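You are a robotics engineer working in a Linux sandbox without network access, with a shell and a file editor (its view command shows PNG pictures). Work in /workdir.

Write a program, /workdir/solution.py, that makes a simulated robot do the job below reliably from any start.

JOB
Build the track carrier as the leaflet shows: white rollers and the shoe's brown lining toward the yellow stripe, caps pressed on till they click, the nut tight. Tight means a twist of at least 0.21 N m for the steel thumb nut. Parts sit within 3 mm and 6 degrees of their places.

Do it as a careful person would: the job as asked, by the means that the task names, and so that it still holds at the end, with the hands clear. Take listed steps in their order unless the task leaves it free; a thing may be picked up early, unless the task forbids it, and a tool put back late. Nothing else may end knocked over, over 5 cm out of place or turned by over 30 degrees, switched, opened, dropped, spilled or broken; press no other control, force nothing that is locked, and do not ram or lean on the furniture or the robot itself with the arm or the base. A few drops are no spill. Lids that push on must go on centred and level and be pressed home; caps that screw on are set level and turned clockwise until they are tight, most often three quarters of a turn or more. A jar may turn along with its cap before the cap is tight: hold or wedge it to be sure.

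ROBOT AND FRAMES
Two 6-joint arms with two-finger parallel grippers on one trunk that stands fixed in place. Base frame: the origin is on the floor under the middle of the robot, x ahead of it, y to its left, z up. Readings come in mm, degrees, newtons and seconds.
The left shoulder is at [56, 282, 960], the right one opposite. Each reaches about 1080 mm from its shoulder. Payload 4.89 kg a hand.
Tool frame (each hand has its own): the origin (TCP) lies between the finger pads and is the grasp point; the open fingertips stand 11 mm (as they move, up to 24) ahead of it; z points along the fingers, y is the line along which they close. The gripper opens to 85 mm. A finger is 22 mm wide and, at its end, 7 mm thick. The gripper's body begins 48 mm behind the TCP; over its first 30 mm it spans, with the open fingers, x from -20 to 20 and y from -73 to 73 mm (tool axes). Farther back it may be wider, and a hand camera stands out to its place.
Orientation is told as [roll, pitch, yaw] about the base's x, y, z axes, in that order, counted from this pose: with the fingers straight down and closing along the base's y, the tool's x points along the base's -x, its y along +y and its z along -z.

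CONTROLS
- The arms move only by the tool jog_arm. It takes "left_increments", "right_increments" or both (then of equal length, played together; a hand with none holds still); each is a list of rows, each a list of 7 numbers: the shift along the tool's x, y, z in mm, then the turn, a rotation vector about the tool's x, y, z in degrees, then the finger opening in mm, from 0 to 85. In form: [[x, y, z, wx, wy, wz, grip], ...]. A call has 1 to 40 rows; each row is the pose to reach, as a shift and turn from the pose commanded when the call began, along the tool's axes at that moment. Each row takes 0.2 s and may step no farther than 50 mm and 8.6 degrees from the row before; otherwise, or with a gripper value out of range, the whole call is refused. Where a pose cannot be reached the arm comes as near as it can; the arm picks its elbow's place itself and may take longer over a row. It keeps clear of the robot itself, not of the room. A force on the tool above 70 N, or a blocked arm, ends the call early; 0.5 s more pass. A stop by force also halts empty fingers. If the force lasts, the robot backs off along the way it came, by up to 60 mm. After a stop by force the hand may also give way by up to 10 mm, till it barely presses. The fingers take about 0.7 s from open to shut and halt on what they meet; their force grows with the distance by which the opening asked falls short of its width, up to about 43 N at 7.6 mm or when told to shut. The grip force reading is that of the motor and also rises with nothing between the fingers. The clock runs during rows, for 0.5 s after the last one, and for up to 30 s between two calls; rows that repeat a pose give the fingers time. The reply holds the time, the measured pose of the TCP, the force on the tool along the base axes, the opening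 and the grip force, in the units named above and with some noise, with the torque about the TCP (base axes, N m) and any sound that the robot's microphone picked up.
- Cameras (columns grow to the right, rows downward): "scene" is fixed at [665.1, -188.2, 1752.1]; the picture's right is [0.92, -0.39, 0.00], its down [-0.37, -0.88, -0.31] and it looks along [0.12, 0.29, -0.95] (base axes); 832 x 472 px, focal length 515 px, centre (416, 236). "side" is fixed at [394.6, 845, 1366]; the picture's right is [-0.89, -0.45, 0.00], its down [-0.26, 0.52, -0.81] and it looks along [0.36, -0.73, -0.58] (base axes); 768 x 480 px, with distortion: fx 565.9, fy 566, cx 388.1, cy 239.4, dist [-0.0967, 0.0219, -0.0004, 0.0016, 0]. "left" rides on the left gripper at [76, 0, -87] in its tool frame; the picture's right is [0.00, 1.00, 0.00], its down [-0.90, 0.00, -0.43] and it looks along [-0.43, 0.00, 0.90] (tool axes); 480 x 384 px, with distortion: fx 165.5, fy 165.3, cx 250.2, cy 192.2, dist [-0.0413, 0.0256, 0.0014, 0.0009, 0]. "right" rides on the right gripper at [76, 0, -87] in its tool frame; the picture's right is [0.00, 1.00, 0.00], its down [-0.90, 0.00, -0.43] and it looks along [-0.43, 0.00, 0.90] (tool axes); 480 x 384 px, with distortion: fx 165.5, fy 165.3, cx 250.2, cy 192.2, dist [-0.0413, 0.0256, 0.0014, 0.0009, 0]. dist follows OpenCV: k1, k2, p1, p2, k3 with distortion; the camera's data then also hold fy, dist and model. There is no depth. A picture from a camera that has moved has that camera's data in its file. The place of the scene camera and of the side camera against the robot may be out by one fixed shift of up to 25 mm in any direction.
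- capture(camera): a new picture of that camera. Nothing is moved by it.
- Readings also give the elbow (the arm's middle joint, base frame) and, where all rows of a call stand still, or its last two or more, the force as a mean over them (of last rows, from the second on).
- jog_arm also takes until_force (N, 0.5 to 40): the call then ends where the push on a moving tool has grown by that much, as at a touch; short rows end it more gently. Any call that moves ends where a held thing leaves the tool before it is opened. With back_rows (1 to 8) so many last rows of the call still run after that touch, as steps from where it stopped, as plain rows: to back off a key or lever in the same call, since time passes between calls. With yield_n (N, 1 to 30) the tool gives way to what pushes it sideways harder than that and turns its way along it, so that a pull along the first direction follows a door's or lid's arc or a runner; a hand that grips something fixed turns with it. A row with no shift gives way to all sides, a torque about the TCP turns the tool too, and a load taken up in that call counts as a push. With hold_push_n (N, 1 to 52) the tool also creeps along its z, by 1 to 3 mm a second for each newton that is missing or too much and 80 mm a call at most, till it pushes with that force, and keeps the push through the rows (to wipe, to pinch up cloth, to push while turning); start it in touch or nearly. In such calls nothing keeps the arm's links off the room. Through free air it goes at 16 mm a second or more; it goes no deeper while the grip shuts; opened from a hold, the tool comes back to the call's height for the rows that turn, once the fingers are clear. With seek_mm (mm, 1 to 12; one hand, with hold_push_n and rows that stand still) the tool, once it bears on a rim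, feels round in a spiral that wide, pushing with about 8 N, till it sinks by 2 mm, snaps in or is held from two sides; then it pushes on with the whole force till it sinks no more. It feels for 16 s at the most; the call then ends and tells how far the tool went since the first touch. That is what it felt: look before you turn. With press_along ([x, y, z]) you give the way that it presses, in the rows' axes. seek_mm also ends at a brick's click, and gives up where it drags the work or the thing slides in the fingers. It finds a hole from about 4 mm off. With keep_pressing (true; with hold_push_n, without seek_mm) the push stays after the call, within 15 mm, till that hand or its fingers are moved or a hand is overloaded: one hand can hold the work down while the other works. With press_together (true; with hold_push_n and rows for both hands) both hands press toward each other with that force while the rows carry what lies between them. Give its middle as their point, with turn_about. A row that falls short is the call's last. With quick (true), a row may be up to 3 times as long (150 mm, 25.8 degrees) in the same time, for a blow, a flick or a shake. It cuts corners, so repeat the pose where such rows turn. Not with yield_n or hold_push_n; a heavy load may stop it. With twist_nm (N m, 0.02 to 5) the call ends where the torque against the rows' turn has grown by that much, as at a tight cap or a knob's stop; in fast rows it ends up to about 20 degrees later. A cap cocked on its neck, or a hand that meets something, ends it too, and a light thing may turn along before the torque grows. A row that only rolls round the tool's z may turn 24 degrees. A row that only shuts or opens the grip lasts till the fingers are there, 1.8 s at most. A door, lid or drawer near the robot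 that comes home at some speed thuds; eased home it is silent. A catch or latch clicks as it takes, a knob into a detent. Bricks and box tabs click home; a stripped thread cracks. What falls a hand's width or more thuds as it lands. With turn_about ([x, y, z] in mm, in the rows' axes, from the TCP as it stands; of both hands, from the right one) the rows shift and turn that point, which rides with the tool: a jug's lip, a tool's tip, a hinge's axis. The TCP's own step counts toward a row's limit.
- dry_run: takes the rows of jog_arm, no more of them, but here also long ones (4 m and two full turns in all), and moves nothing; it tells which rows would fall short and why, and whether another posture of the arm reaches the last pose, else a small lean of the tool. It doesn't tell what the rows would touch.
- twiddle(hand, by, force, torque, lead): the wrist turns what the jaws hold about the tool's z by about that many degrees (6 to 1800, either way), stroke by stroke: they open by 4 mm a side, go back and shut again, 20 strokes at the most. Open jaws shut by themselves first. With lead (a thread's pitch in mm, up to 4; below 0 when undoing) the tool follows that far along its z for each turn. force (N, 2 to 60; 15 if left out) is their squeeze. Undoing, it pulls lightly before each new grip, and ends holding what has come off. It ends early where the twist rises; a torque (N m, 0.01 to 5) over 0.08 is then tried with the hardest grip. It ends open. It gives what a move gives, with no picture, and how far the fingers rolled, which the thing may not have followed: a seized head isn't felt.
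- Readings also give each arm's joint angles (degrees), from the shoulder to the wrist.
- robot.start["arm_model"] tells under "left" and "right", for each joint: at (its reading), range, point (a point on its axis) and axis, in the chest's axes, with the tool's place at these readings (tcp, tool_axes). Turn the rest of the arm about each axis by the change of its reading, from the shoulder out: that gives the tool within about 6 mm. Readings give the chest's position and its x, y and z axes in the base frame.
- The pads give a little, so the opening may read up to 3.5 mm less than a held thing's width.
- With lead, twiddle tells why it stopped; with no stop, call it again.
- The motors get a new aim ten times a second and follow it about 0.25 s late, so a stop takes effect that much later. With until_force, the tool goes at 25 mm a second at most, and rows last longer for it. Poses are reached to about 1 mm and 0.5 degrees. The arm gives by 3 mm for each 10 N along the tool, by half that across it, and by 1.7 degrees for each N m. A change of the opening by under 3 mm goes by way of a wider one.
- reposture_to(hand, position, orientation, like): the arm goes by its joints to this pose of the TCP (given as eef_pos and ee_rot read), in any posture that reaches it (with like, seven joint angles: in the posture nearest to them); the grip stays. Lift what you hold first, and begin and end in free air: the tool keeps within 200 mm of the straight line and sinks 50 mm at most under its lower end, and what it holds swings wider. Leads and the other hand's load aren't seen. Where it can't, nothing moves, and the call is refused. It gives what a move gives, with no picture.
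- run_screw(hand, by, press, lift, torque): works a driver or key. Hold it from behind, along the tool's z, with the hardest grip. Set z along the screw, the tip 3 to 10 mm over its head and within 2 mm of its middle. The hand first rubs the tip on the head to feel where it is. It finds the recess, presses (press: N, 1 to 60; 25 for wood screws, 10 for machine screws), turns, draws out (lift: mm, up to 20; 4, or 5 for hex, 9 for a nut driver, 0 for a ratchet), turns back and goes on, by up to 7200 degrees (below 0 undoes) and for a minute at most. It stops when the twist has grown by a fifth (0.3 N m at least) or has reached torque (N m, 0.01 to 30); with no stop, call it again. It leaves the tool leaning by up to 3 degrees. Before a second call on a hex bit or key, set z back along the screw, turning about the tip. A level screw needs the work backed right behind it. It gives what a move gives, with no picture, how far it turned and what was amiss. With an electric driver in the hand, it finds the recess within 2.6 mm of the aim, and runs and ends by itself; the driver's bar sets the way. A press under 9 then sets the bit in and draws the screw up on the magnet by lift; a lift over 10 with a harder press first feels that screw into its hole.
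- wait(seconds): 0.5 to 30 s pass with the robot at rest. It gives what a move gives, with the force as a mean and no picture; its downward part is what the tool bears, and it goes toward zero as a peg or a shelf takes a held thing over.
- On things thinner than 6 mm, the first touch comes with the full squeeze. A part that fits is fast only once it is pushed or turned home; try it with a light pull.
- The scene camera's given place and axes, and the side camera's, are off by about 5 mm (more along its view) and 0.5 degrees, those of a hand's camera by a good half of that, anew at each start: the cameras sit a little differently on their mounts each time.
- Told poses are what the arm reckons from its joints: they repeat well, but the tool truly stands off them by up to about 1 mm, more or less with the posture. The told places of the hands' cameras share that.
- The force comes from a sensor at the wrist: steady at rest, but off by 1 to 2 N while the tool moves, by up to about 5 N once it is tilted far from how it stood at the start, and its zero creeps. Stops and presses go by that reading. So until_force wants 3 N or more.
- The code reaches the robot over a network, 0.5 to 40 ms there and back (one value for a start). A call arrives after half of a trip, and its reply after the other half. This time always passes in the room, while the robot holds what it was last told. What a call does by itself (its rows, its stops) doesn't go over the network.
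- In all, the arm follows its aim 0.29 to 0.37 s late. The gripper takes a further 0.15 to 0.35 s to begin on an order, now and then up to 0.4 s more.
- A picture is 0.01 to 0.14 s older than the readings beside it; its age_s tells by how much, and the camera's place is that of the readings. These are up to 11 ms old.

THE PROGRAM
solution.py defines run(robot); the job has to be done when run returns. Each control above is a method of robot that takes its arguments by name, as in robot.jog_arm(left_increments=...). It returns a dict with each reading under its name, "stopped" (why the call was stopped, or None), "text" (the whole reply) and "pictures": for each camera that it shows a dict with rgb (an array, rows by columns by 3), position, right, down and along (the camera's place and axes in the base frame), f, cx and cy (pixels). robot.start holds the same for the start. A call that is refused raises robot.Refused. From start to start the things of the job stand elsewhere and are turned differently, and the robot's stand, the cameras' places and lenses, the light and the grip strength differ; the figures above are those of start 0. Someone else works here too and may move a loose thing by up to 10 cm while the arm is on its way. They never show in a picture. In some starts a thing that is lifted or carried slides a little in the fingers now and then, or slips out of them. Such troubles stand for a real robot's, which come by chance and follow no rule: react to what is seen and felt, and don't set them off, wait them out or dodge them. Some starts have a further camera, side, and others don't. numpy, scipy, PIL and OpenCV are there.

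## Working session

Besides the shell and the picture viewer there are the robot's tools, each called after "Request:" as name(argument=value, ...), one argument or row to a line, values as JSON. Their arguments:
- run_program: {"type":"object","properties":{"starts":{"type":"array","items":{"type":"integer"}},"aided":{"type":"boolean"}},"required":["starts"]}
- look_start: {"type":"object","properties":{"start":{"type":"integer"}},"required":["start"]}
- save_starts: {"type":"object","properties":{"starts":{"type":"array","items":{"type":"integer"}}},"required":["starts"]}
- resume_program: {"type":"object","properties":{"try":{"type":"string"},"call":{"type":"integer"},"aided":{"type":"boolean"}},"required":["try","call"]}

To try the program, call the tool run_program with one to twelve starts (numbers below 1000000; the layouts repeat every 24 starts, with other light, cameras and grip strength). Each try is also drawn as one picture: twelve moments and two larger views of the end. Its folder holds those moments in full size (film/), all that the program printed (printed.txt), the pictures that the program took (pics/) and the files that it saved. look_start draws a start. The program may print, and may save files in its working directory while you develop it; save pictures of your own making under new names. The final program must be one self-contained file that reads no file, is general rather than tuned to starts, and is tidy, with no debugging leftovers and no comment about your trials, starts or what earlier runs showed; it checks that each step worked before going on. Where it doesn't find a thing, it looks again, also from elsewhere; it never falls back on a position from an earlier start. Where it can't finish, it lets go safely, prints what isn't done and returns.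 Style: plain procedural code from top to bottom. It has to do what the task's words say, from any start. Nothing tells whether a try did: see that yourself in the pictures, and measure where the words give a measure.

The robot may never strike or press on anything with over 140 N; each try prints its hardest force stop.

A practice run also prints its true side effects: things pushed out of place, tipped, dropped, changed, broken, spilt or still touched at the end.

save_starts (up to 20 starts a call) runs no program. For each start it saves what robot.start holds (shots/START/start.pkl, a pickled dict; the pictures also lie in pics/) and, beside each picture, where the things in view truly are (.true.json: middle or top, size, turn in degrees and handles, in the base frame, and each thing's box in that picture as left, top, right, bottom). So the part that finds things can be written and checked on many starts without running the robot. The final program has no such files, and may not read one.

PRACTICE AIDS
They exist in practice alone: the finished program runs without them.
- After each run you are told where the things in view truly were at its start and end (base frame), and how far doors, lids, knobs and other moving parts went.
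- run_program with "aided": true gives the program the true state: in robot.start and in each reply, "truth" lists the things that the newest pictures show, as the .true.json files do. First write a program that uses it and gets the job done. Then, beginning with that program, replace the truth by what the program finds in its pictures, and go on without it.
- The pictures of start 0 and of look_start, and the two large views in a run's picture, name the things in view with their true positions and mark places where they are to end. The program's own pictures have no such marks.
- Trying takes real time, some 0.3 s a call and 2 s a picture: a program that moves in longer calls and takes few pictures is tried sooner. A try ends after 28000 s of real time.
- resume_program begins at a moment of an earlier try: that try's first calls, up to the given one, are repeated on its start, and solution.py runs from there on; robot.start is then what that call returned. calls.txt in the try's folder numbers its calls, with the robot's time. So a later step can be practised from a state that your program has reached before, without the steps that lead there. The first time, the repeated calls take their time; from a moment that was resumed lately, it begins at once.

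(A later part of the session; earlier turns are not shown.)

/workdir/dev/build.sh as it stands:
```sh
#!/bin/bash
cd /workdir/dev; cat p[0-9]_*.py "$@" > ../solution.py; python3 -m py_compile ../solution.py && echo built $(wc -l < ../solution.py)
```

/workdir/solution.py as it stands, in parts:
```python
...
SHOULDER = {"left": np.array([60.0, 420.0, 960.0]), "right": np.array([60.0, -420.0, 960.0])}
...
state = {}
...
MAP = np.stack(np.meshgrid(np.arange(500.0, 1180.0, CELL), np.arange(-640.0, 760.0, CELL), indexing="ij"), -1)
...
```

```bash
cd /workdir/dev; cat p6_handling.py; cat dbg.py
```

```text
# ---------------------------------------------------------------- handling the parts

# How far above its seat a part may stop and be on its pin all the same; caps and the nut go home later.
SLACK = {"grooved roller": 8.0, "white roller": 8.0, "cap": 4.0, "spring": 8.0, "shoe": 8.0, "nut": 9.6}
THREAD_PITCH = 1.25
# Twists in N m: the nut is run down to the first; it counts as tight if it then bears one of the others.
SNUG, TIGHT = 0.25, (0.31, 0.26, 0.23)


def holding(grasp):
    """Whether the fingers stand as far apart as the part is wide; a shoe may also be held askew or on edge."""
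    opening = reading(grasp["hand"], "opening")
    return 11.0 < opening < 38.0 if grasp["kind"] == "shoe" else abs(opening - grasp["width"]) < 2.6


def let_go(hand, opening):
    move(hand, grip=opening, hold=1)
    state["held"] = None
    rise(hand)


def told_error(view):
    """How far the tool's place in the pictures lies from the place that the arm reads."""
    return view["tcp"] - view["pose"][:3]


def reach_down(hand, pose, opening):
    """Comes down from above with open fingers, feeling its way over the last stretch. Tells whether it got there."""
    stopped = travel(hand, shifted(pose, 26.0 * UP), grip=opening) or move(hand, pose, step=5.0, until_force=6.0)
    if stopped and np.linalg.norm((measured(hand) - pose)[:3]) > 2.5:
        rise(hand)
        return False
    return True


def pick_up(part, grasp, exactly):
    """Takes the part and lifts it. Where it matters exactly how it is held, a last look comes first."""
    hand, (yaw, lean) = grasp["hand"], grasp["pose"][3:5]
    make_room_for(hand)
    place = part["place"]
    if exactly:
        view = view_of(hand, place, yaw, lean, lean=lean, grip=grasp["opening"])
        again = fit_part(part["kind"], [view], place, part["axes"], [3, 3, 0, 0, 0, 2 * (part["kind"] == "shoe")])
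        if again["match"] < 0.8 * LEAST_MATCH[part["kind"]] or np.linalg.norm(again["place"] - place) > 4.0:
            return False
        place = again["place"] - told_error(view)
    if not reach_down(hand, pose_holding(place, grasp["offset"], yaw, lean), grasp["opening"]):
        state["hindered"].append(grasp["pose"])
        return False
    move(hand, grip=0.0)
    if not holding(grasp):
        let_go(hand, max(grasp["opening"], min(OPEN, reading(hand, "opening") + 8.0)))
        return False
    grasp["offset"][[0, 2]] = ((place - reading(hand, "eef_pos")) @ tool_axes(yaw, lean))[[0, 2]]
    state["held"] = grasp
    forget(place)
    rise(hand)
    return True


def push_over(hand):
    """Lays a shoe flat that stands on edge between the fingers: they open, and one rubs upward as it pushes against the top."""
    move(hand, grip=PARTS["shoe"]["width"] + 12.0, hold=1)
    pose = at_height(state[hand]["pose"], BENCH + pad_depth("shoe", state[hand]["pose"][4]))
    side = min((level(pose[3] + off) for off in (-90.0, 90.0)), key=lambda side: side @ (pose[:3] - SHOULDER[hand]))
    way = [shifted(pose, across * side + height * UP) for across, height in ((0, 18), (12, 18), (23, 27), (29, 29), (40, 29))]
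    move(hand, *way, step=4.0, until_force=15.0)


def put_down(grasp):
    """Sets the held part down on the bench. Tells whether it was still in the hand."""
    hand = grasp["hand"]
    pose = pose_holding(grasp["place"] + grasp["height"] * UP, grasp["offset"], grasp["put_yaw"], grasp["put_lean"])
    if holding(grasp):
        travel(hand, shifted(pose, (28.0 if grasp["kind"] == "shoe" else 14.0) * UP))
    arrived = holding(grasp)
    if arrived:
        move(hand, shifted(pose, -1.0 * UP), step=2.5, until_force=4.0)
        remember(grasp["kind"], grasp["place"] + 8.0 * UP)
        if grasp["kind"] == "shoe" and reading(hand, "opening") < 24.0:
            push_over(hand)
    let_go(hand, grasp["width"] + 12.0)
    return arrived


def set_aside(grasp):
    """Puts a part that could not go on back on the bench, at a clear place or else where it came from."""
    cost, grasp["put_yaw"], grasp["place"] = way_onto_bench(grasp, free_places(grasp["kind"]), heights())
    if not np.isfinite(cost):
        grasp["put_yaw"] = grasp["pose"][3]
        grasp["place"] = grasp["pose"][:3] + tool_axes(*grasp["pose"][3:]) @ grasp["offset"] - grasp["height"] * UP
    put_down(grasp)


def pull_deck():
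    """Draws the deck a little nearer by its stud. Tells whether a hand could get at it."""
    plan = plan_pulling()
    if plan is None:
        return False
    hand, pose, shift = plan
    make_room_for(hand)
    if reach_down(hand, pose, 24.0):
        move(hand, grip=0.0)
        move(hand, shifted(pose, shift), step=4.0, until_force=20.0)
        let_go(hand, 24.0)
    return look_at_deck(STUD, heading("left", pose)) is not None


def press(newtons, rows, *goals, **options):
    """Presses straight down with the left hand."""
    down = [float(v) for v in tool_axes(*state["left"]["pose"][3:]).T @ -UP]
    return move("left", *goals, hold=rows, hold_push_n=newtons, press_along=down, **options)


def slid_down(grasp, view):
    """How far the held part has slid down between the fingers, as this view shows it."""
    place = view["tcp"] + view["axes"] @ grasp["offset"]
    axes = turn(UP, view["pose"][3] + 180.0 * np.round(grasp["part_yaw"] / 180.0))
    fits = [fit_part(grasp["kind"], [view], place - drop * UP, axes, [0.1, 0.1, 3, 0, 0, 0]) for drop in (0.0, 4.0, 8.0)]
    slid = place[2] - max(fits, key=lambda fit: fit["match"])["place"][2]
    return slid if slid > 3.0 else 0.0


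def line_up(grasp, spot):
    """Looks at the deck and at the held part. Returns the pose that seats the part on its pin, or None."""
    kind, lean = grasp["kind"], grasp["put_lean"]
    for _ in range(3):
        if abs(reading("left", "opening") - grasp["width"]) > 2.6:
            return None
        view = view_of("left", on_deck(STUD), grasp["put_yaw"], lean + 10.0, lean=lean, height=TRAVEL)
        held = bulk(kind, view["tcp"] + view["axes"] @ grasp["offset"], view["pose"][3])
        moved = follow_deck(view, held) if holding(grasp) else None
        if moved is None:
            return None
        if moved > 4.0 or kind == "shoe":
            cost, grasp["put_yaw"] = way_onto_deck(grasp, spot, heights(pin=spot))
            if cost >= BLOCKED:
                return None
        if moved <= 4.0:
            point = on_deck(spot, SEAT[kind] + PARTS[kind]["height"] / 2 + slid_down(grasp, view)) - told_error(view)
            return pose_holding(point, grasp["offset"], grasp["put_yaw"], lean)
    return None


def slide_on(grasp, seated, spot):
    """Lowers the part onto its pin, feeling for it where it bears on a rim. Tells whether it went all the way."""
    kind, clicks = grasp["kind"], state["clicks"]
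    pin_top = shifted(seated, (PIN_HEIGHT[spot] - SEAT[kind]) * UP)

    def above_seat():
        return reading("left", "eef_pos")[2] - seated[2]

    def home():
        return above_seat() < SLACK[kind] or state["clicks"] > clicks

    travel("left", shifted(pin_top, 8.0 * UP))
    if not holding(grasp):
        return False
    way = [shifted(pin_top, 4.0 * UP), shifted(seated, -5.0 * UP)]
    for _ in range(3):
        touched = move("left", *way, step=2.5, until_force=7.0) or above_seat() > -2.5
        if not touched or not holding(grasp):
            return False
        stuck_at = above_seat()
        if not home():
            press(8.0, 4)
        if not home() and above_seat() > stuck_at - 2.0:
            press(8.0, 3, seek_mm=3.0)
        if home():
            return True
        way = [at_height(state["left"]["pose"], seated[2] - 5.0)]
    return False


def put_on(grasp, spot):
    """Puts the held part on its pin, pressing a cap till it clicks. Tells whether it left the hand over the pin."""
    kind, clicks = grasp["kind"], state["clicks"]
    for _ in range(2):
        seated = line_up(grasp, spot)
        if seated is None:
            break
        if slide_on(grasp, seated, spot) or not holding(grasp):
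            for newtons in (16.0, 21.0) if kind == "cap" else ():
                if state["clicks"] == clicks and holding(grasp):
                    press(newtons, 6)
            let_go("left", grasp["width"] + 9.0)
            return True
        rise("left")
    set_aside(grasp)
    return False


def look_at_deck(spot, yaw):
    """A slanting view of a pin with the deck's pose brought up to date, from other sides if need be; or None."""
    for off in (0.0, 50.0, -50.0):
        view = view_of("left", on_deck(np.array(spot) * 0.75), yaw + off, 28.0, height=TRAVEL, grip=OPEN)
        if follow_deck(view) is not None:
            return view
    return None


def height_on_pin(kind, spot, view):
    """How far above its seat a part of this kind shows on this pin; infinite where there is none."""
    if view is None:
        return np.inf
    seat, axes = on_deck(spot, SEAT[kind] + PARTS[kind]["height"] / 2), deck_frame(state["deck"])[1]
    fits = [fit_part(kind, [view], seat + lift * UP, axes, [0.1, 0.1, 2, 0, 0, 0]) for lift in (0.0, 4.0, 8.0)]
    part = max(fits, key=lambda fit: fit["match"])
    there = max(colour_share(fit, view) for fit in fits) > 0.4 if kind in ("cap", "spring") else part["match"] > 0.33
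    return part["place"][2] - seat[2] if there else np.inf


def press_cap_home(grasp, spot, view):
    """Presses a cap that lies on its axle with the shut fingertips. Tells whether it bore the push."""
    lean = grasp["put_lean"]
    top = on_deck(spot, SEAT["cap"] + PARTS["cap"]["height"]) - told_error(view)
    pose = pose_holding(top, [9.0 * np.sign(lean), 0.0, fingertip(0.0)], grasp["put_yaw"], lean)
    travel("left", shifted(pose, 14.0 * UP), grip=0.0)
    move("left", shifted(pose, -3.0 * UP), step=2.5, until_force=7.0)
    press(24.0, 10)
    borne = reading("left", "ft_force")[2] > 18.0
    rise("left")
    return borne


def bears_twist(torque):
    """Turns the nut on with the hardest grip, till it bears this twist. A push keeps the deck still, if the grip can spare it."""
    move("left", grip=0.0)
    push = float(np.clip(0.4 * (reading("left", "gripper_force") - 20.0), 0.0, 10.0))
    turns = [state["left"]["pose"] - [0.0, 0.0, 0.0, degrees, 0.0, 0.0] for degrees in range(3, 25, 3)]
    stopped = move("left", *turns, twist_nm=torque, **({"hold_push_n": push} if push > 1.0 else {}))
    return "torque" in (stopped or "")


def tighten_nut(grasp, view):
    """Runs the nut down the stud and tightens it. Tells whether it then bears the twist asked for."""
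    point = on_deck(STUD, SEAT["nut"] + PARTS["nut"]["height"] / 2 + 4.0) - told_error(view)
    pose = pose_holding(point, grasp["offset"] * [0, 0, 1], heading("left", point), 0.0)
    if not reach_down("left", pose, grasp["opening"]):
        return False
    move("left", grip=PARTS["nut"]["width"] - 4.0)
    tight = False
    if holding(grasp):
        for _ in range(4):
            reply = act("twiddle", hand="left", by=1080.0, force=15.0, torque=SNUG, lead=THREAD_PITCH)
            state["left"].update(pose=pose, grip=float(reading("left", "opening")))
            state["left"]["pose"] = measured("left")
            if reply["stopped"]:
                break
            move("left", at_height(state["left"]["pose"], pose[2]))
        tight = any(bears_twist(torque) for torque in TIGHT)
    let_go("left", grasp["opening"])
    return tight


def make_fast(grasp, spot, clicks):
    """Looks whether the part is on its pin, finishes what a cap or the nut still needs, and looks whether it sits."""
    kind, fast = grasp["kind"], grasp["kind"] not in ONE_WAY_UP or state["clicks"] > clicks
    for off in (0.0, 40.0, -40.0, 0.0):
        view = look_at_deck(spot, grasp["put_yaw"] + off)
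        height = height_on_pin(kind, spot, view)
        if fast and height < (11.0 if kind == "spring" else 3.0):
            return True
        if kind in ONE_WAY_UP and height < 14.0:
            fast = press_cap_home(grasp, spot, view) if kind == "cap" else tighten_nut(grasp, view)
    return False


def fit_on(kind, spot):
    """One step of the leaflet: finds a part, brings it within reach and upright, and puts it on."""
    shuffles = 0
    for _ in range(14):
        part = find(kind)
        if part is None:
            return False
        grasp, clicks = plan_mounting(part, spot), state["clicks"]
        if grasp is not None:
            if pick_up(part, grasp, exactly=True):
                if put_on(grasp, spot) and make_fast(grasp, spot, clicks):
                    return True
                survey()
        elif shuffles == 2 or not room_on_deck(kind, spot):
            shuffles = 0
            if not pull_deck():
                survey()
        else:
            grasp = plan_moving(part, cramped=False) or plan_moving(part, cramped=True)
            if grasp is None:
                forget(part["place"])
            elif pick_up(part, grasp, exactly=False):
                shuffles += tilt(part["axes"]) < 1.0
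                if not put_down(grasp):
                    survey()
    return False


def build():
    for hand in SHOULDER:
        measure_camera(hand)
    if any(survey() and measure_deck() for _ in range(3)):
        for kind, spot in STEPS:
            if not fit_on(kind, spot):
                return
            state["done"].append((kind, spot))


def run(robot):
    state.update(robot=robot, reply=robot.start, deck=None, loose=[], done=[], held=None, hindered=[], surveys=0, clicks=0,
                 covered=np.full(MAP.shape[:2], 2))
    for hand in SHOULDER:
        state[hand] = {"grip": OPEN, "mount": np.zeros(6)}
        state[hand]["pose"] = measured(hand)
    try:
        build()
    except robot.Refused as refusal:
        print("A move was refused:", refusal)
        if state["held"] is not None:
            set_aside(state["held"])
    for kind, spot in STEPS[len(state["done"]):]:
        print("Not done:", kind, "at", spot)
    for hand in SHOULDER:
        park(hand)


import pickle, time, traceback
np.set_printoptions(precision=1,suppress=True,linewidth=200)
DATA=[]; TAG=[]
KN={'grooved steel roller':'grooved roller','white roller':'white roller','red axle cap':'cap','green spring':'spring','steel thumb nut':'nut','belt shoe':'shoe','carrier deck':'deck'}
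def log(*a):
    with open('log.txt','a') as f: print(f"{state['reply']['clock']:5.0f}",*a,file=f)
def tr_of(r):
    t=r.get('truth',[]); return t['things'] if isinstance(t,dict) else t
def near_truth(p,kind):
    c=[t for t in state.get('truth',[]) if KN.get(t['name'])==kind]
    return min(c,key=lambda t:np.linalg.norm(np.array(t['centre'])-p)) if c else None
def wrapf(name,after,before=None):
    f=globals()[name]
    def g(*a,**k):
        TAG.append(name)
        if before: before(*a,**k)
        try: r=f(*a,**k)
        finally: TAG.pop()
        if after: after(r,*a,**k)
        return r
    globals()[name]=g
def a_act(r,name,**k):
    if name=='capture': state['truth']=tr_of(r); return
    ex=[l for l in r['text'].split('\n') if not l.startswith(('left_','right_','clock','chest','left joints allow','right joints allow','stopped in','truth','strokes','stops so far'))]
    s=(r['stopped'] or '')
    if 'changed by as much' in s or 'torque grew' in s or 'it sank and' in s: s=''
    if s or ex: log('     !',TAG[-1:],s[:110],' '.join(ex)[:170])
wrapf('act',a_act)
CALLS=[]
def a_move(r,h,*g,**k):
    R=state['reply']; CALLS.append(dict(t=R['clock'],tag=list(TAG),h=h,goal=np.array(g[-1]) if g else None,cmd=state[h]['pose'].copy(),meas=measured(h),op=float(R[h+'_opening']),grip=state[h]['grip'],F=reading(h,'ft_force'),T=reading(h,'wrist_torque'),r=r,k=k,text=R['text'][-300:]))
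wrapf('move',a_move)
wrapf('bears_twist',lambda r,t:log('   twist' if r else '   TWIST',t,r,'gf',reading('left','gripper_force'),'z,yaw',CALLS[-2]['meas'][2:4],CALLS[-1]['meas'][2:4]))
wrapf('room_on_deck',lambda r,k,s:r or log('  NO ROOM'))
def a_pic(v,h):
    w={k:x for k,x in v.items() if k!='rgb'}; w['jpg']=cv2.imencode('.png',np.clip(v['rgb'],0,255).astype(np.uint8))[1]; w['mount']=state[h]['mount'].copy(); w['deck']=state['deck']; w['clock']=state['reply']['clock']
    DATA.append((list(TAG),w,state['truth'])); v['n']=len(DATA)-1
wrapf('picture_from',a_pic)
wrapf('mount_from_fingers',lambda r,h,v:log('fingers',h,round(r,2),state[h]['mount'][:3]))
wrapf('mount_from_deck',lambda r,h,v:log('deckcal',round(r,2),state[h]['mount'],state['deck']))
wrapf('survey',lambda r:log('SURVEY',r,state['deck'],' '.join(f"{t['kind'][:2]}{t['likeness']:.2f}" for t in state['loose'] if t['likeness']>.3)))
def a_rec(p,kind,views,near,sup):
    if 'search_deck' in TAG: return
    t=near_truth(p['place'],kind)
    log('  seen',kind,p['place'],'tilt',round(tilt(p['axes'])),'m',round(p['match'],2),'sup',len(sup),'#',views[0]['n'],views[0]['hand'][0],('T',p['place']-t['centre'],t['tilt']) if t else '',[round(float(openness(p,views,e)),2) for e in(1,-1)] if kind=='cap' and tilt(p['axes'])>1 else '')
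wrapf('recognise',a_rec)
wrapf('search_deck',lambda p,k,off:log('  SEARCHED',p and (p['place'],round(tilt(p['axes'])),round(p['match'],2)),[(t['centre'],t['tilt']) for t in state['truth'] if 'nut' in t['name']],'#',len(DATA)-3))
wrapf('examine',lambda r,t,off:(r is None or r['match']<LEAST_MATCH[t['kind']]) and log('  REJECTED',t['kind'],t['place'],round(t['likeness'],2),'#',len(DATA)-3))
def a_plan(g,part,*a,cramped=False):
    if g: log('  plan','mount' if a else 'CRAMPED' if cramped else 'MOVE',g['hand'][0],g['pose'][3:5],'->',round(g['put_yaw']),round(g['put_lean']),g.get('place',''),'off',g['offset'],'h',round(g['height'],1),'cost',round(g['cost']))
    elif cramped: log('  NO PLAN')
wrapf('plan_mounting',a_plan); wrapf('plan_moving',a_plan)
wrapf('pick_up',lambda r,p,g,exactly:(not r) and log('  PICK FAILED',[(round(c['op'],1),round(float(c['meas'][2]-c['goal'][2]),1) if c['goal'] is not None else '',int(bool(c['r']))) for c in CALLS[-3:]],state['lastfit'][0][:2],round(state['lastfit'][1],2),'#',len(DATA)-1))
def a_sih(r,g,v):
    t=near_truth(v['tcp'],g['kind']); tt=((np.array(t['centre'])-v['tcp'])@v['axes']-g['offset'],t['tilt']) if t else ''
    log('   SLID' if r or (t and tt[0][2]>2.5) else '   hand',round(r,1),'op',v['opening'],'#',v['n'],tt)
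wrapf('slid_down',a_sih)
_fo=fit_outlines
def fit_outlines(s,start,spread,reaches,*a):
    r=_fo(s,start,spread,reaches,*a); state['lastfit']=(r[0]-start,r[1])
    return r
wrapf('follow_deck',lambda r,v,*a:(r is None or r>4) and log('   DECK MOVED',r and round(r,1),state['deck'],'#',v['n']))
for n in ('spot_deck','view_of','look_at_deck','reach_down','glide'): wrapf(n,None)
wrapf('put_down',lambda r,g:r or log('  LOST ON THE WAY')); wrapf('set_aside',lambda r,g:None)
wrapf('line_up',lambda r,g,s:r is None and log('  LINE UP FAILED',reading('left','opening')))
wrapf('pull_deck',lambda r:log('  PULLED',r,state['deck']))
wrapf('press_cap_home',lambda r,*a:log('  PRESSED HOME',r))
def rel(g,seated): return (reading('left','eef_pos')-seated[:3])@turn(UP,seated[3])
def b_slide(g,seated,spot): state['cur']=(g,seated)
wrapf('slide_on',lambda r,g,s,sp:log('   slide',r,rel(g,s),'F',reading('left','ft_force')@turn(UP,s[3]),'op',reading('left','opening')),b_slide)
wrapf('press',lambda r,n,rows,*a,**k:log('    press',n,k,rel(*state['cur']),'F',reading('left','ft_force')),lambda n,rows,*a,**k:k and log('    BEARS',rel(*state['cur'])))
wrapf('tighten_nut',lambda r,*a:log('   tight',r))
def a_sits(r,kind,spot,v):
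    t=near_truth(on_deck(spot,20),kind); log('   onpin' if r<(11 if kind=='spring' else 3) or (kind=='nut' and r<10) else '   NOT ON PIN',round(r,1),round(state['lastfit'][1],2),'#',len(DATA)-1,(t['foot_top_z'][0],t['tilt']) if t else '')
wrapf('height_on_pin',a_sits)
wrapf('make_fast',None); wrapf('put_on',None)
wrapf('fit_on',lambda r,k,s:r or log('STEP FAILED'),lambda k,s:log('STEP',k,s))
_run=run
def run(robot):
    t0=time.time()
    try: _run(robot)
    except Exception:
        log(traceback.format_exc()); print('CRASH')
    log('END done',len(state['done']),'pics',len(DATA),'real',round(time.time()-t0),'cpu',round(time.process_time()))
    print('done',len(state['done']))
    pickle.dump(DATA,open('views.pkl','wb')); pickle.dump(CALLS,open('calls.pkl','wb'))
```

```bash
cd /workdir/dev; python3 - <<'E'
import re
s=open('p6_handling.py').read()
old='''    state.update(robot=robot, reply=robot.start, deck=None, loose=[], done=[], held=None, hindered=[], surveys=0, clicks=0,
                 covered=np.full(MAP.shape[:2], 2))'''
new='''    state.update(robot=robot, reply=robot.start, deck=None, loose=[], done=[], held=None, hindered=[], surveys=0, clicks=0,
                 covered=np.full(MAP.shape[:2], 2), bench_end=SHOULDER["left"][1])'''
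assert old in s
open('p6_handling.py','w').write(s.replace(old,new))
E
./build.sh; python3 - <<'E'
import ast,re
src=open('/workdir/solution.py').read()
t=ast.parse(src)
names=[n.name for n in t.body if isinstance(n,ast.FunctionDef)]+[x.id for n in t.body if isinstance(n,ast.Assign) for tt in n.targets for x in ast.walk(tt) if isinstance(x,ast.Name)]
for n in names:
    if len(re.findall(r'\b'+n+r'\b',src))<2: print('unused',n)
print(max(len(l) for l in src.splitlines()), sum(len(l)>130 for l in src.splitlines()))
# unused args / locals
for f in ast.walk(t):
    if isinstance(f,ast.FunctionDef):
        loads={x.id for x in ast.walk(f) if isinstance(x,ast.Name) and isinstance(x.ctx,ast.Load)}
        for a in f.args.args+f.args.kwonlyargs:
            if a.arg not in loads: print('arg',f.name,a.arg)
        for x in ast.walk(f):
            if isinstance(x,ast.Name) and isinstance(x.ctx,ast.Store) and x.id not in loads and x.id!='_': print('local',f.name,x.id)
E
./build.sh dbg.py
```

```text
built 1577
134 7
built 1665
```

Request:
run_program(
  starts=[324,325,326,327,328,329,330,331,332,333,334,335],
  aided=false,
)

```text
start 324: the program ran to its end; ended at 734 s after 358 calls; force stops 0; side effects: none; picture: runs/028_start324/film.png
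truly, at the start (base frame, mm): carrier deck middle [832.0, 122.0, 773.0], turned 92.0 degrees; grooved steel roller middle [695.0, 135.0, 748.0], turned 75.0 degrees; grooved steel roller middle [913.0, 483.0, 748.0], turned -44.0 degrees; white roller middle [598.0, 129.0, 748.0], turned -17.0 degrees; white roller middle [690.0, 468.0, 748.0], turned 25.0 degrees; green spring middle [628.0, 207.0, 752.0], turned -123.0 degrees; green spring middle [816.0, -266.0, 760.0], turned 46.0 degrees; belt shoe middle [694.0, 40.0, 747.0], turned 97.0 degrees; red axle cap middle [623.0, -114.0, 747.0], turned 31.0 degrees; red axle cap middle [821.0, -45.0, 747.0], turned 176.0 degrees; red axle cap middle [871.0, -139.0, 747.0], turned -75.0 degrees; red axle cap middle [830.0, -116.0, 755.0], turned -1.0 degrees; steel thumb nut middle [689.0, -137.0, 755.0], turned -102.0 degrees; kit board middle [775.0, 340.0, 744.0], turned -90.0 degrees; kit board middle [756.0, -178.0, 744.0], turned -97.0 degrees
truly, at the end (base frame, mm): carrier deck middle [832.0, 122.0, 773.0], turned 92.0 degrees; grooved steel roller middle [795.0, 200.0, 765.0], turned 117.0 degrees; grooved steel roller middle [801.0, 41.0, 765.0], turned -111.0 degrees; white roller middle [869.0, 43.0, 765.0], turned -6.0 degrees; white roller middle [863.0, 203.0, 765.0], turned 15.0 degrees; green spring middle [831.0, 157.0, 766.0], turned -171.0 degrees; green spring middle [833.0, 86.0, 766.0], turned 17.0 degrees; belt shoe middle [834.0, 122.0, 785.0], turned 92.0 degrees; red axle cap middle [869.0, 43.0, 781.0], turned 50.0 degrees; red axle cap middle [863.0, 203.0, 781.0], turned -154.0 degrees; red axle cap middle [795.0, 201.0, 781.0], turned -36.0 degrees; red axle cap middle [801.0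, 41.0, 781.0], turned 6.0 degrees; steel thumb nut middle [832.0, 122.0, 799.0], turned -118.0 degrees; kit board middle [775.0, 340.0, 744.0], turned -90.0 degrees; blue sensor carton middle [695.0, -790.0, 749.0], turned -6.0 degrees; yellow bracket carton middle [800.0, -790.0, 749.0], turned 7.0 degrees
done 12

start 325: the program ran to its end; ended at 690 s after 335 calls; force stops 0; side effects: none; picture: runs/028_start325/film.png
truly, at the start (base frame, mm): carrier deck middle [744.0, 49.0, 773.0], turned 91.0 degrees; grooved steel roller middle [703.0, 227.0, 748.0], turned -156.0 degrees; grooved steel roller middle [612.0, 356.0, 748.0], turned 113.0 degrees; white roller middle [910.0, 168.0, 748.0], turned 113.0 degrees; white roller middle [865.0, 399.0, 756.0], turned 119.0 degrees; green spring middle [864.0, 109.0, 752.0], turned -77.0 degrees; green spring middle [851.0, -150.0, 760.0], turned 40.0 degrees; belt shoe middle [625.0, 170.0, 747.0], turned -98.0 degrees; red axle cap middle [628.0, -183.0, 747.0], turned 122.0 degrees; red axle cap middle [900.0, -214.0, 747.0], turned 108.0 degrees; red axle cap middle [602.0, -62.0, 747.0], turned 177.0 degrees; red axle cap middle [813.0, -188.0, 755.0], turned 25.0 degrees; steel thumb nut middle [786.0, -107.0, 755.0], turned -76.0 degrees; kit board middle [775.0, -160.0, 744.0], turned -90.0 degrees
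truly, at the end (base frame, mm): carrier deck middle [745.0, 49.0, 773.0], turned 91.0 degrees; grooved steel roller middle [709.0, 128.0, 765.0], turned -152.0 degrees; grooved steel roller middle [713.0, -31.0, 765.0], turned 117.0 degrees; white roller middle [781.0, -30.0, 765.0], turned 110.0 degrees; white roller middle [777.0, 130.0, 765.0], turned 100.0 degrees; green spring middle [744.0, 85.0, 766.0], turned -117.0 degrees; green spring middle [746.0, 13.0, 766.0], turned -1.0 degrees; belt shoe middle [747.0, 49.0, 785.0], turned 91.0 degrees; red axle cap middle [781.0, -30.0, 781.0], turned 136.0 degrees; red axle cap middle [709.0, 129.0, 781.0], turned 143.0 degrees; red axle cap middle [777.0, 130.0, 781.0], turned -164.0 degrees; red axle cap middle [713.0, -31.0, 781.0], turned 43.0 degrees; steel thumb nut middle [745.0, 49.0, 799.0], turned -101.0 degrees; kit board middle [818.0, 351.0, 744.0], turned -89.0 degrees; blue sensor carton middle [695.0, -790.0, 749.0], turned -6.0 degrees; yellow bracket carton middle [800.0, -790.0, 749.0], turned 7.0 degrees
done 12

start 326: the program ran to its end; ended at 752 s after 382 calls; force stops 0; side effects: none; picture: runs/028_start326/film.png
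truly, at the start (base frame, mm): carrier deck middle [772.0, 158.0, 773.0], turned -98.0 degrees; grooved steel roller middle [911.0, 427.0, 748.0], turned 87.0 degrees; grooved steel roller middle [630.0, 275.0, 748.0], turned -112.0 degrees; white roller middle [912.0, 331.0, 748.0], turned -134.0 degrees; white roller middle [735.0, 319.0, 748.0], turned 36.0 degrees; green spring middle [647.0, -147.0, 752.0], turned 42.0 degrees; green spring middle [660.0, -30.0, 752.0], turned 130.0 degrees; belt shoe middle [922.0, 144.0, 747.0], turned 101.0 degrees; red axle cap middle [606.0, -3.0, 747.0], turned 52.0 degrees; red axle cap middle [650.0, 155.0, 747.0], turned 134.0 degrees; red axle cap middle [900.0, 11.0, 747.0], turned -11.0 degrees; red axle cap middle [750.0, -202.0, 747.0], turned -113.0 degrees; steel thumb nut middle [828.0, -201.0, 747.0], turned 158.0 degrees; kit board middle [775.0, -60.0, 744.0], turned -90.0 degrees; kit board middle [775.0, 440.0, 744.0], turned -90.0 degrees
truly, at the end (base frame, mm): carrier deck middle [772.0, 159.0, 773.0], turned -98.0 degrees; grooved steel roller middle [794.0, 74.0, 765.0], turned 73.0 degrees; grooved steel roller middle [817.0, 233.0, 765.0], turned -103.0 degrees; white roller middle [727.0, 84.0, 765.0], turned -79.0 degrees; white roller middle [750.0, 242.0, 765.0], turned 53.0 degrees; green spring middle [777.0, 194.0, 766.0], turned 20.0 degrees; green spring middle [767.0, 123.0, 766.0], turned 97.0 degrees; belt shoe middle [770.0, 159.0, 785.0], turned -98.0 degrees; red axle cap middle [727.0, 84.0, 781.0], turned 51.0 degrees; red axle cap middle [750.0, 243.0, 781.0], turned 130.0 degrees; red axle cap middle [794.0, 74.0, 781.0], turned 28.0 degrees; red axle cap middle [817.0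, 233.0, 781.0], turned -60.0 degrees; steel thumb nut middle [772.0, 159.0, 799.0], turned 155.0 degrees; kit board middle [775.0, 440.0, 744.0], turned -90.0 degrees; blue sensor carton middle [695.0, -690.0, 749.0], turned -6.0 degrees; yellow bracket carton middle [800.0, -690.0, 749.0], turned 7.0 degrees
truly, parts that move: brown mailer left inner wall turns from 90 (shut) to 0 (open) degrees: 0 at the start, 0 to 0 on the way, 0 at the end
done 12

start 327: the program ran to its end; ended at 762 s after 375 calls; force stops 0; side effects: none; picture: runs/028_start327/film.png
truly, at the start (base frame, mm): carrier deck middle [793.0, 134.0, 773.0], turned -90.0 degrees; grooved steel roller middle [704.0, 313.0, 754.0], turned -118.0 degrees; grooved steel roller middle [892.0, 173.0, 748.0], turned 170.0 degrees; white roller middle [633.0, 292.0, 748.0], turned -144.0 degrees; white roller middle [892.0, 249.0, 748.0], turned 50.0 degrees; green spring middle [684.0, 235.0, 752.0], turned -14.0 degrees; green spring middle [898.0, -157.0, 752.0], turned 143.0 degrees; belt shoe middle [689.0, 80.0, 747.0], turned -90.0 degrees; red axle cap middle [891.0, 63.0, 747.0], turned 19.0 degrees; red axle cap middle [851.0, -94.0, 755.0], turned -34.0 degrees; red axle cap middle [694.0, -253.0, 747.0], turned -175.0 degrees; red axle cap middle [667.0, -82.0, 747.0], turned -86.0 degrees; steel thumb nut middle [775.0, -30.0, 755.0], turned 135.0 degrees; kit board middle [781.0, -94.0, 744.0], turned -100.0 degrees; kit board middle [786.0, 361.0, 744.0], turned -82.0 degrees
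truly, at the end (base frame, mm): carrier deck middle [794.0, 134.0, 773.0], turned -90.0 degrees; grooved steel roller middle [828.0, 54.0, 765.0], turned -139.0 degrees; grooved steel roller middle [827.0, 214.0, 765.0], turned 173.0 degrees; white roller middle [760.0, 213.0, 765.0], turned -126.0 degrees; white roller middle [760.0, 54.0, 765.0], turned 46.0 degrees; green spring middle [794.0, 98.0, 766.0], turned -59.0 degrees; green spring middle [794.0, 169.0, 766.0], turned 128.0 degrees; belt shoe middle [792.0, 134.0, 785.0], turned -90.0 degrees; red axle cap middle [759.0, 214.0, 781.0], turned 53.0 degrees; red axle cap middle [827.0, 214.0, 781.0], turned -14.0 degrees; red axle cap middle [760.0, 54.0, 781.0], turned -118.0 degrees; red axle cap middle [828.0, 54.0, 781.0], turned -127.0 degrees; steel thumb nut middle [794.0, 134.0, 799.0], turned 113.0 degrees; kit board middle [786.0, 361.0, 744.0], turned -82.0 degrees; blue sensor carton middle [695.0, -740.0, 749.0], turned -6.0 degrees; yellow bracket carton middle [800.0, -740.0, 749.0], turned 7.0 degrees
done 12

start 328: the program ran to its end; ended at 707 s after 354 calls; force stops 0; side effects: none; picture: runs/028_start328/film.png
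truly, at the start (base frame, mm): carrier deck middle [847.0, 73.0, 773.0], turned 115.0 degrees; grooved steel roller middle [676.0, 182.0, 748.0], turned -94.0 degrees; grooved steel roller middle [659.0, 262.0, 748.0], turned -164.0 degrees; white roller middle [700.0, 98.0, 748.0], turned 175.0 degrees; white roller middle [823.0, 476.0, 748.0], turned -139.0 degrees; green spring middle [985.0, -144.0, 752.0], turned 26.0 degrees; green spring middle [840.0, -135.0, 760.0], turned -100.0 degrees; belt shoe middle [645.0, -26.0, 747.0], turned -175.0 degrees; red axle cap middle [619.0, 43.0, 747.0], turned 119.0 degrees; red axle cap middle [610.0, -122.0, 747.0], turned 161.0 degrees; red axle cap middle [940.0, -182.0, 747.0], turned -126.0 degrees; red axle cap middle [810.0, -86.0, 755.0], turned 87.0 degrees; steel thumb nut middle [657.0, -189.0, 747.0], turned -106.0 degrees; kit board middle [775.0, 340.0, 744.0], turned -90.0 degrees; kit board middle [775.0, -160.0, 744.0], turned -90.0 degrees
truly, at the end (base frame, mm): carrier deck middle [848.0, 70.0, 773.0], turned 115.0 degrees; grooved steel roller middle [852.0, -16.0, 765.0], turned -104.0 degrees; grooved steel roller middle [784.0, 129.0, 765.0], turned -162.0 degrees; white roller middle [913.0, 12.0, 765.0], turned -163.0 degrees; white roller middle [845.0, 157.0, 765.0], turned -150.0 degrees; green spring middle [863.0, 38.0, 766.0], turned 38.0 degrees; green spring middle [833.0, 103.0, 766.0], turned -133.0 degrees; belt shoe middle [850.0, 72.0, 785.0], turned 115.0 degrees; red axle cap middle [784.0, 129.0, 781.0], turned 129.0 degrees; red axle cap middle [913.0, 12.0, 781.0], turned 179.0 degrees; red axle cap middle [845.0, 157.0, 781.0], turned -93.0 degrees; red axle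 cap middle [851.0, -16.0, 781.0], turned 92.0 degrees; steel thumb nut middle [848.0, 70.0, 799.0], turned -120.0 degrees; kit board middle [775.0, 340.0, 744.0], turned -90.0 degrees; blue sensor carton middle [695.0, -790.0, 749.0], turned -6.0 degrees; yellow bracket carton middle [800.0, -790.0, 749.0], turned 7.0 degrees
done 12

start 329: the program ran to its end; ended at 797 s after 405 calls; force stops 0; side effects: none; picture: runs/028_start329/film.png
truly, at the start (base frame, mm): carrier deck middle [811.0, 163.0, 773.0], turned 94.0 degrees; grooved steel roller middle [670.0, 363.0, 756.0], turned 163.0 degrees; grooved steel roller middle [680.0, 263.0, 748.0], turned 124.0 degrees; white roller middle [878.0, 431.0, 748.0], turned 153.0 degrees; white roller middle [654.0, 185.0, 748.0], turned 88.0 degrees; green spring middle [666.0, -175.0, 752.0], turned 91.0 degrees; green spring middle [758.0, -184.0, 752.0], turned 32.0 degrees; belt shoe middle [628.0, 58.0, 747.0], turned -103.0 degrees; red axle cap middle [634.0, -39.0, 747.0], turned -56.0 degrees; red axle cap middle [744.0, -78.0, 755.0], turned -176.0 degrees; red axle cap middle [616.0, -96.0, 747.0], turned 143.0 degrees; red axle cap middle [818.0, -12.0, 755.0], turned -149.0 degrees; steel thumb nut middle [916.0, -115.0, 747.0], turned 23.0 degrees; kit board middle [716.0, 382.0, 744.0], turned -96.0 degrees; kit board middle [775.0, -60.0, 744.0], turned -90.0 degrees
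truly, at the end (base frame, mm): carrier deck middle [812.0, 164.0, 773.0], turned 94.0 degrees; grooved steel roller middle [773.0, 241.0, 765.0], turned 139.0 degrees; grooved steel roller middle [784.0, 82.0, 765.0], turned 171.0 degrees; white roller middle [840.0, 246.0, 765.0], turned 158.0 degrees; white roller middle [851.0, 87.0, 765.0], turned 108.0 degrees; green spring middle [814.0, 128.0, 766.0], turned 67.0 degrees; green spring middle [809.0, 199.0, 766.0], turned 24.0 degrees; belt shoe middle [814.0, 164.0, 785.0], turned 94.0 degrees; red axle cap middle [840.0, 246.0, 781.0], turned -29.0 degrees; red axle cap middle [772.0, 241.0, 781.0], turned -153.0 degrees; red axle cap middle [851.0, 86.0, 781.0], turned 162.0 degrees; red axle cap middle [783.0, 82.0, 781.0], turned -161.0 degrees; steel thumb nut middle [812.0, 164.0, 799.0], turned -87.0 degrees; kit board middle [716.0, 382.0, 744.0], turned -96.0 degrees; blue sensor carton middle [695.0, -690.0, 749.0], turned -6.0 degrees; yellow bracket carton middle [800.0, -690.0, 749.0], turned 7.0 degrees
done 12

start 330: the program ran to its end; ended at 732 s after 365 calls; force stops 0; side effects: none; picture: runs/028_start330/film.png
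truly, at the start (base frame, mm): carrier deck middle [786.0, 131.0, 773.0], turned -92.0 degrees; grooved steel roller middle [633.0, 286.0, 748.0], turned 37.0 degrees; grooved steel roller middle [898.0, 221.0, 748.0], turned 112.0 degrees; white roller middle [900.0, 143.0, 748.0], turned -59.0 degrees; white roller middle [642.0, 419.0, 748.0], turned -90.0 degrees; green spring middle [875.0, -221.0, 760.0], turned -171.0 degrees; green spring middle [619.0, -1.0, 752.0], turned -169.0 degrees; belt shoe middle [626.0, 94.0, 747.0], turned -91.0 degrees; red axle cap middle [677.0, 96.0, 747.0], turned -84.0 degrees; red axle cap middle [928.0, 22.0, 747.0], turned -140.0 degrees; red axle cap middle [857.0, -127.0, 755.0], turned -151.0 degrees; red axle cap middle [771.0, -296.0, 747.0], turned -87.0 degrees; steel thumb nut middle [667.0, 194.0, 747.0], turned 68.0 degrees; kit board middle [843.0, -154.0, 744.0], turned -71.0 degrees; kit board middle [775.0, 390.0, 744.0], turned -90.0 degrees
truly, at the end (base frame, mm): carrier deck middle [786.0, 131.0, 773.0], turned -92.0 degrees; grooved steel roller middle [823.0, 210.0, 765.0], turned 55.0 degrees; grooved steel roller middle [816.0, 50.0, 765.0], turned 111.0 degrees; white roller middle [749.0, 52.0, 765.0], turned -55.0 degrees; white roller middle [755.0, 212.0, 765.0], turned -97.0 degrees; green spring middle [787.0, 167.0, 766.0], turned 179.0 degrees; green spring middle [785.0, 95.0, 766.0], turned 167.0 degrees; belt shoe middle [784.0, 131.0, 785.0], turned -92.0 degrees; red axle cap middle [754.0, 212.0, 781.0], turned -73.0 degrees; red axle cap middle [817.0, 50.0, 781.0], turned -116.0 degrees; red axle cap middle [822.0, 210.0, 781.0], turned -118.0 degrees; red axle cap middle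 [749.0, 53.0, 781.0], turned -54.0 degrees; steel thumb nut middle [786.0, 131.0, 799.0], turned 48.0 degrees; kit board middle [775.0, 390.0, 744.0], turned -90.0 degrees; blue sensor carton middle [695.0, -740.0, 749.0], turned -6.0 degrees; yellow bracket carton middle [800.0, -740.0, 749.0], turned 7.0 degrees
done 12

start 331: the program ran to its end; ended at 818 s after 399 calls; force stops 0; side effects: none; picture: runs/028_start331/film.png
truly, at the start (base frame, mm): carrier deck middle [888.0, 80.0, 773.0], turned 32.0 degrees; grooved steel roller middle [809.0, 338.0, 756.0], turned 180.0 degrees; grooved steel roller middle [939.0, 387.0, 748.0], turned -32.0 degrees; white roller middle [875.0, 433.0, 748.0], turned 173.0 degrees; white roller middle [910.0, 272.0, 748.0], turned -177.0 degrees; green spring middle [940.0, -215.0, 748.0], turned -92.0 degrees; green spring middle [887.0, -206.0, 760.0], turned 89.0 degrees; belt shoe middle [690.0, 170.0, 747.0], turned 27.0 degrees; red axle cap middle [996.0, -212.0, 747.0], turned 36.0 degrees; red axle cap middle [642.0, -88.0, 747.0], turned -1.0 degrees; red axle cap middle [724.0, -3.0, 747.0], turned -96.0 degrees; red axle cap middle [980.0, -80.0, 747.0], turned 148.0 degrees; steel thumb nut middle [792.0, -69.0, 755.0], turned -156.0 degrees; kit board middle [746.0, 324.0, 744.0], turned -91.0 degrees; kit board middle [835.0, -140.0, 744.0], turned -90.0 degrees
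truly, at the end (base frame, mm): carrier deck middle [889.0, 81.0, 773.0], turned 33.0 degrees; grooved steel roller middle [938.0, 152.0, 765.0], turned 180.0 degrees; grooved steel roller middle [803.0, 66.0, 765.0], turned -55.0 degrees; white roller middle [974.0, 95.0, 765.0], turned 175.0 degrees; white roller middle [839.0, 9.0, 765.0], turned 177.0 degrees; green spring middle [859.0, 61.0, 766.0], turned 5.0 degrees; green spring middle [919.0, 99.0, 766.0], turned 131.0 degrees; belt shoe middle [890.0, 79.0, 785.0], turned 33.0 degrees; red axle cap middle [803.0, 66.0, 781.0], turned 75.0 degrees; red axle cap middle [839.0, 9.0, 781.0], turned 12.0 degrees; red axle cap middle [974.0, 95.0, 781.0], turned -83.0 degrees; red axle cap middle [938.0, 152.0, 781.0], turned -141.0 degrees; steel thumb nut middle [889.0, 81.0, 799.0], turned -180.0 degrees; kit board middle [746.0, 324.0, 744.0], turned -91.0 degrees; blue sensor carton middle [745.0, -790.0, 749.0], turned -6.0 degrees; yellow bracket carton middle [850.0, -790.0, 749.0], turned 7.0 degrees
done 12

start 332: the program ran to its end; ended at 931 s after 498 calls; force stops 0; side effects: none; picture: runs/028_start332/film.png
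truly, at the start (base frame, mm): carrier deck middle [875.0, 146.0, 773.0], turned -120.0 degrees; grooved steel roller middle [679.0, 348.0, 748.0], turned 45.0 degrees; grooved steel roller middle [638.0, 533.0, 748.0], turned 51.0 degrees; white roller middle [647.0, 281.0, 748.0], turned 25.0 degrees; white roller middle [855.0, 449.0, 756.0], turned 149.0 degrees; green spring middle [754.0, -152.0, 752.0], turned 18.0 degrees; green spring middle [853.0, -198.0, 760.0], turned 93.0 degrees; belt shoe middle [667.0, 168.0, 747.0], turned -126.0 degrees; red axle cap middle [576.0, 12.0, 747.0], turned -79.0 degrees; red axle cap middle [738.0, -214.0, 747.0], turned -65.0 degrees; red axle cap middle [618.0, -102.0, 747.0], turned 11.0 degrees; red axle cap middle [734.0, -22.0, 747.0], turned 85.0 degrees; steel thumb nut middle [646.0, 57.0, 747.0], turned 79.0 degrees; kit board middle [889.0, -124.0, 744.0], turned -94.0 degrees
truly, at the end (base frame, mm): carrier deck middle [875.0, 147.0, 773.0], turned -120.0 degrees; grooved steel roller middle [864.0, 61.0, 765.0], turned 47.0 degrees; grooved steel roller middle [945.0, 199.0, 765.0], turned 45.0 degrees; white roller middle [887.0, 233.0, 765.0], turned 34.0 degrees; white roller middle [806.0, 95.0, 765.0], turned 124.0 degrees; green spring middle [894.0, 177.0, 766.0], turned 77.0 degrees; green spring middle [857.0, 116.0, 766.0], turned 159.0 degrees; belt shoe middle [874.0, 147.0, 785.0], turned -120.0 degrees; red axle cap middle [886.0, 233.0, 781.0], turned -89.0 degrees; red axle cap middle [945.0, 198.0, 781.0], turned -13.0 degrees; red axle cap middle [864.0, 60.0, 781.0], turned 39.0 degrees; red axle cap middle [805.0, 95.0, 781.0], turned 94.0 degrees; steel thumb nut middle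 [875.0, 147.0, 799.0], turned -46.0 degrees; blue sensor carton middle [695.0, -740.0, 749.0], turned -6.0 degrees; kit board middle [856.0, 377.0, 744.0], turned -86.0 degrees; yellow bracket carton middle [800.0, -740.0, 749.0], turned 7.0 degrees
done 12

start 333: the program ran to its end; ended at 621 s after 308 calls; force stops 0; side effects: none; picture: runs/028_start333/film.png
truly, at the start (base frame, mm): carrier deck middle [910.0, 218.0, 773.0], turned -67.0 degrees; grooved steel roller middle [623.0, 462.0, 748.0], turned 178.0 degrees; grooved steel roller middle [977.0, 410.0, 748.0], turned 150.0 degrees; white roller middle [737.0, 274.0, 748.0], turned 179.0 degrees; white roller middle [762.0, 519.0, 756.0], turned -169.0 degrees; green spring middle [603.0, -25.0, 752.0], turned 83.0 degrees; green spring middle [774.0, -183.0, 752.0], turned 72.0 degrees; belt shoe middle [682.0, 279.0, 747.0], turned -88.0 degrees; red axle cap middle [897.0, 37.0, 747.0], turned -27.0 degrees; red axle cap middle [599.0, 318.0, 747.0], turned -74.0 degrees; red axle cap middle [721.0, 132.0, 747.0], turned 28.0 degrees; red axle cap middle [641.0, 17.0, 747.0], turned 32.0 degrees; steel thumb nut middle [646.0, 74.0, 747.0], turned 33.0 degrees; kit board middle [752.0, 452.0, 744.0], turned -90.0 degrees; kit board middle [775.0, -60.0, 744.0], turned -90.0 degrees
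truly, at the end (base frame, mm): carrier deck middle [910.0, 218.0, 773.0], turned -67.0 degrees; grooved steel roller middle [972.0, 157.0, 765.0], turned 176.0 degrees; grooved steel roller middle [911.0, 305.0, 765.0], turned 132.0 degrees; white roller middle [848.0, 278.0, 765.0], turned -169.0 degrees; white roller middle [909.0, 131.0, 765.0], turned 162.0 degrees; green spring middle [924.0, 185.0, 766.0], turned 81.0 degrees; green spring middle [896.0, 251.0, 766.0], turned 42.0 degrees; belt shoe middle [909.0, 217.0, 785.0], turned -67.0 degrees; red axle cap middle [972.0, 157.0, 781.0], turned 7.0 degrees; red axle cap middle [910.0, 131.0, 781.0], turned -88.0 degrees; red axle cap middle [848.0, 278.0, 781.0], turned 40.0 degrees; red axle cap middle [910.0, 305.0, 781.0], turned 57.0 degrees; steel thumb nut middle [910.0, 218.0, 799.0], turned 12.0 degrees; kit board middle [752.0, 452.0, 744.0], turned -90.0 degrees; blue sensor carton middle [695.0, -690.0, 749.0], turned -6.0 degrees; yellow bracket carton middle [800.0, -690.0, 749.0], turned 7.0 degrees
done 12

start 334: the program ran to its end; ended at 741 s after 360 calls; force stops 0; side effects: none; picture: runs/028_start334/film.png
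truly, at the start (base frame, mm): carrier deck middle [835.0, 156.0, 773.0], turned 91.0 degrees; grooved steel roller middle [611.0, 364.0, 756.0], turned 71.0 degrees; grooved steel roller middle [742.0, 570.0, 748.0], turned -180.0 degrees; white roller middle [873.0, 531.0, 748.0], turned -80.0 degrees; white roller middle [702.0, 236.0, 748.0], turned -52.0 degrees; green spring middle [662.0, -87.0, 752.0], turned 180.0 degrees; green spring middle [929.0, 43.0, 752.0], turned -143.0 degrees; belt shoe middle [672.0, 127.0, 747.0], turned -96.0 degrees; red axle cap middle [604.0, 16.0, 747.0], turned -38.0 degrees; red axle cap middle [838.0, -133.0, 755.0], turned -9.0 degrees; red axle cap middle [694.0, -187.0, 747.0], turned 170.0 degrees; red axle cap middle [889.0, -216.0, 747.0], turned -170.0 degrees; steel thumb nut middle [686.0, -15.0, 751.0], turned 99.0 degrees; kit board middle [688.0, 426.0, 744.0], turned -97.0 degrees; kit board middle [772.0, -71.0, 744.0], turned -91.0 degrees
truly, at the end (base frame, mm): carrier deck middle [836.0, 155.0, 773.0], turned 91.0 degrees; grooved steel roller middle [800.0, 235.0, 765.0], turned 59.0 degrees; grooved steel roller middle [804.0, 75.0, 765.0], turned 165.0 degrees; white roller middle [871.0, 76.0, 765.0], turned -100.0 degrees; white roller middle [869.0, 236.0, 765.0], turned -27.0 degrees; green spring middle [836.0, 191.0, 766.0], turned 173.0 degrees; green spring middle [837.0, 120.0, 766.0], turned 172.0 degrees; belt shoe middle [838.0, 155.0, 785.0], turned 91.0 degrees; red axle cap middle [871.0, 76.0, 781.0], turned -27.0 degrees; red axle cap middle [803.0, 75.0, 781.0], turned 4.0 degrees; red axle cap middle [868.0, 236.0, 781.0], turned -130.0 degrees; red axle cap middle [800.0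, 235.0, 781.0], turned -129.0 degrees; steel thumb nut middle [836.0, 155.0, 799.0], turned 54.0 degrees; kit board middle [688.0, 426.0, 744.0], turned -97.0 degrees; blue sensor carton middle [695.0, -690.0, 749.0], turned -6.0 degrees; yellow bracket carton middle [800.0, -690.0, 749.0], turned 7.0 degrees
truly, parts that move: brown mailer left inner wall turns from 90 (shut) to 0 (open) degrees: 0 at the start, 0 to 0 on the way, 0 at the end
done 12

start 335: the program ran to its end; ended at 779 s after 378 calls; force stops 0; side effects: none; picture: runs/028_start335/film.png
truly, at the start (base frame, mm): carrier deck middle [834.0, 49.0, 773.0], turned -29.0 degrees; grooved steel roller middle [747.0, 292.0, 756.0], turned 153.0 degrees; grooved steel roller middle [854.0, 227.0, 756.0], turned 42.0 degrees; white roller middle [647.0, 229.0, 748.0], turned -169.0 degrees; white roller middle [738.0, 427.0, 748.0], turned -106.0 degrees; green spring middle [601.0, 169.0, 752.0], turned -122.0 degrees; green spring middle [882.0, -227.0, 752.0], turned 114.0 degrees; belt shoe middle [666.0, 32.0, 747.0], turned -73.0 degrees; red axle cap middle [757.0, -219.0, 755.0], turned -53.0 degrees; red axle cap middle [627.0, -113.0, 747.0], turned 89.0 degrees; red axle cap middle [1006.0, -41.0, 747.0], turned -106.0 degrees; red axle cap middle [866.0, -106.0, 747.0], turned -166.0 degrees; steel thumb nut middle [599.0, 1.0, 747.0], turned 145.0 degrees; kit board middle [759.0, -154.0, 744.0], turned -91.0 degrees; kit board middle [805.0, 287.0, 744.0], turned -68.0 degrees
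truly, at the end (base frame, mm): carrier deck middle [836.0, 48.0, 773.0], turned -29.0 degrees; grooved steel roller middle [783.0, 117.0, 765.0], turned 80.0 degrees; grooved steel roller middle [922.0, 39.0, 765.0], turned 30.0 degrees; white roller middle [750.0, 58.0, 765.0], turned -158.0 degrees; white roller middle [889.0, -20.0, 765.0], turned -114.0 degrees; green spring middle [868.0, 31.0, 766.0], turned -127.0 degrees; green spring middle [805.0, 66.0, 766.0], turned 128.0 degrees; belt shoe middle [835.0, 46.0, 785.0], turned -29.0 degrees; red axle cap middle [782.0, 117.0, 781.0], turned -31.0 degrees; red axle cap middle [749.0, 58.0, 781.0], turned 107.0 degrees; red axle cap middle [889.0, -20.0, 781.0], turned -88.0 degrees; red axle cap middle [922.0, 39.0, 781.0], turned -72.0 degrees; steel thumb nut middle [836.0, 48.0, 799.0], turned 136.0 degrees; kit board middle [805.0, 287.0, 744.0], turned -68.0 degrees; blue sensor carton middle [695.0, -790.0, 749.0], turned -6.0 degrees; yellow bracket carton middle [800.0, -790.0, 749.0], turned 7.0 degrees
done 12
```

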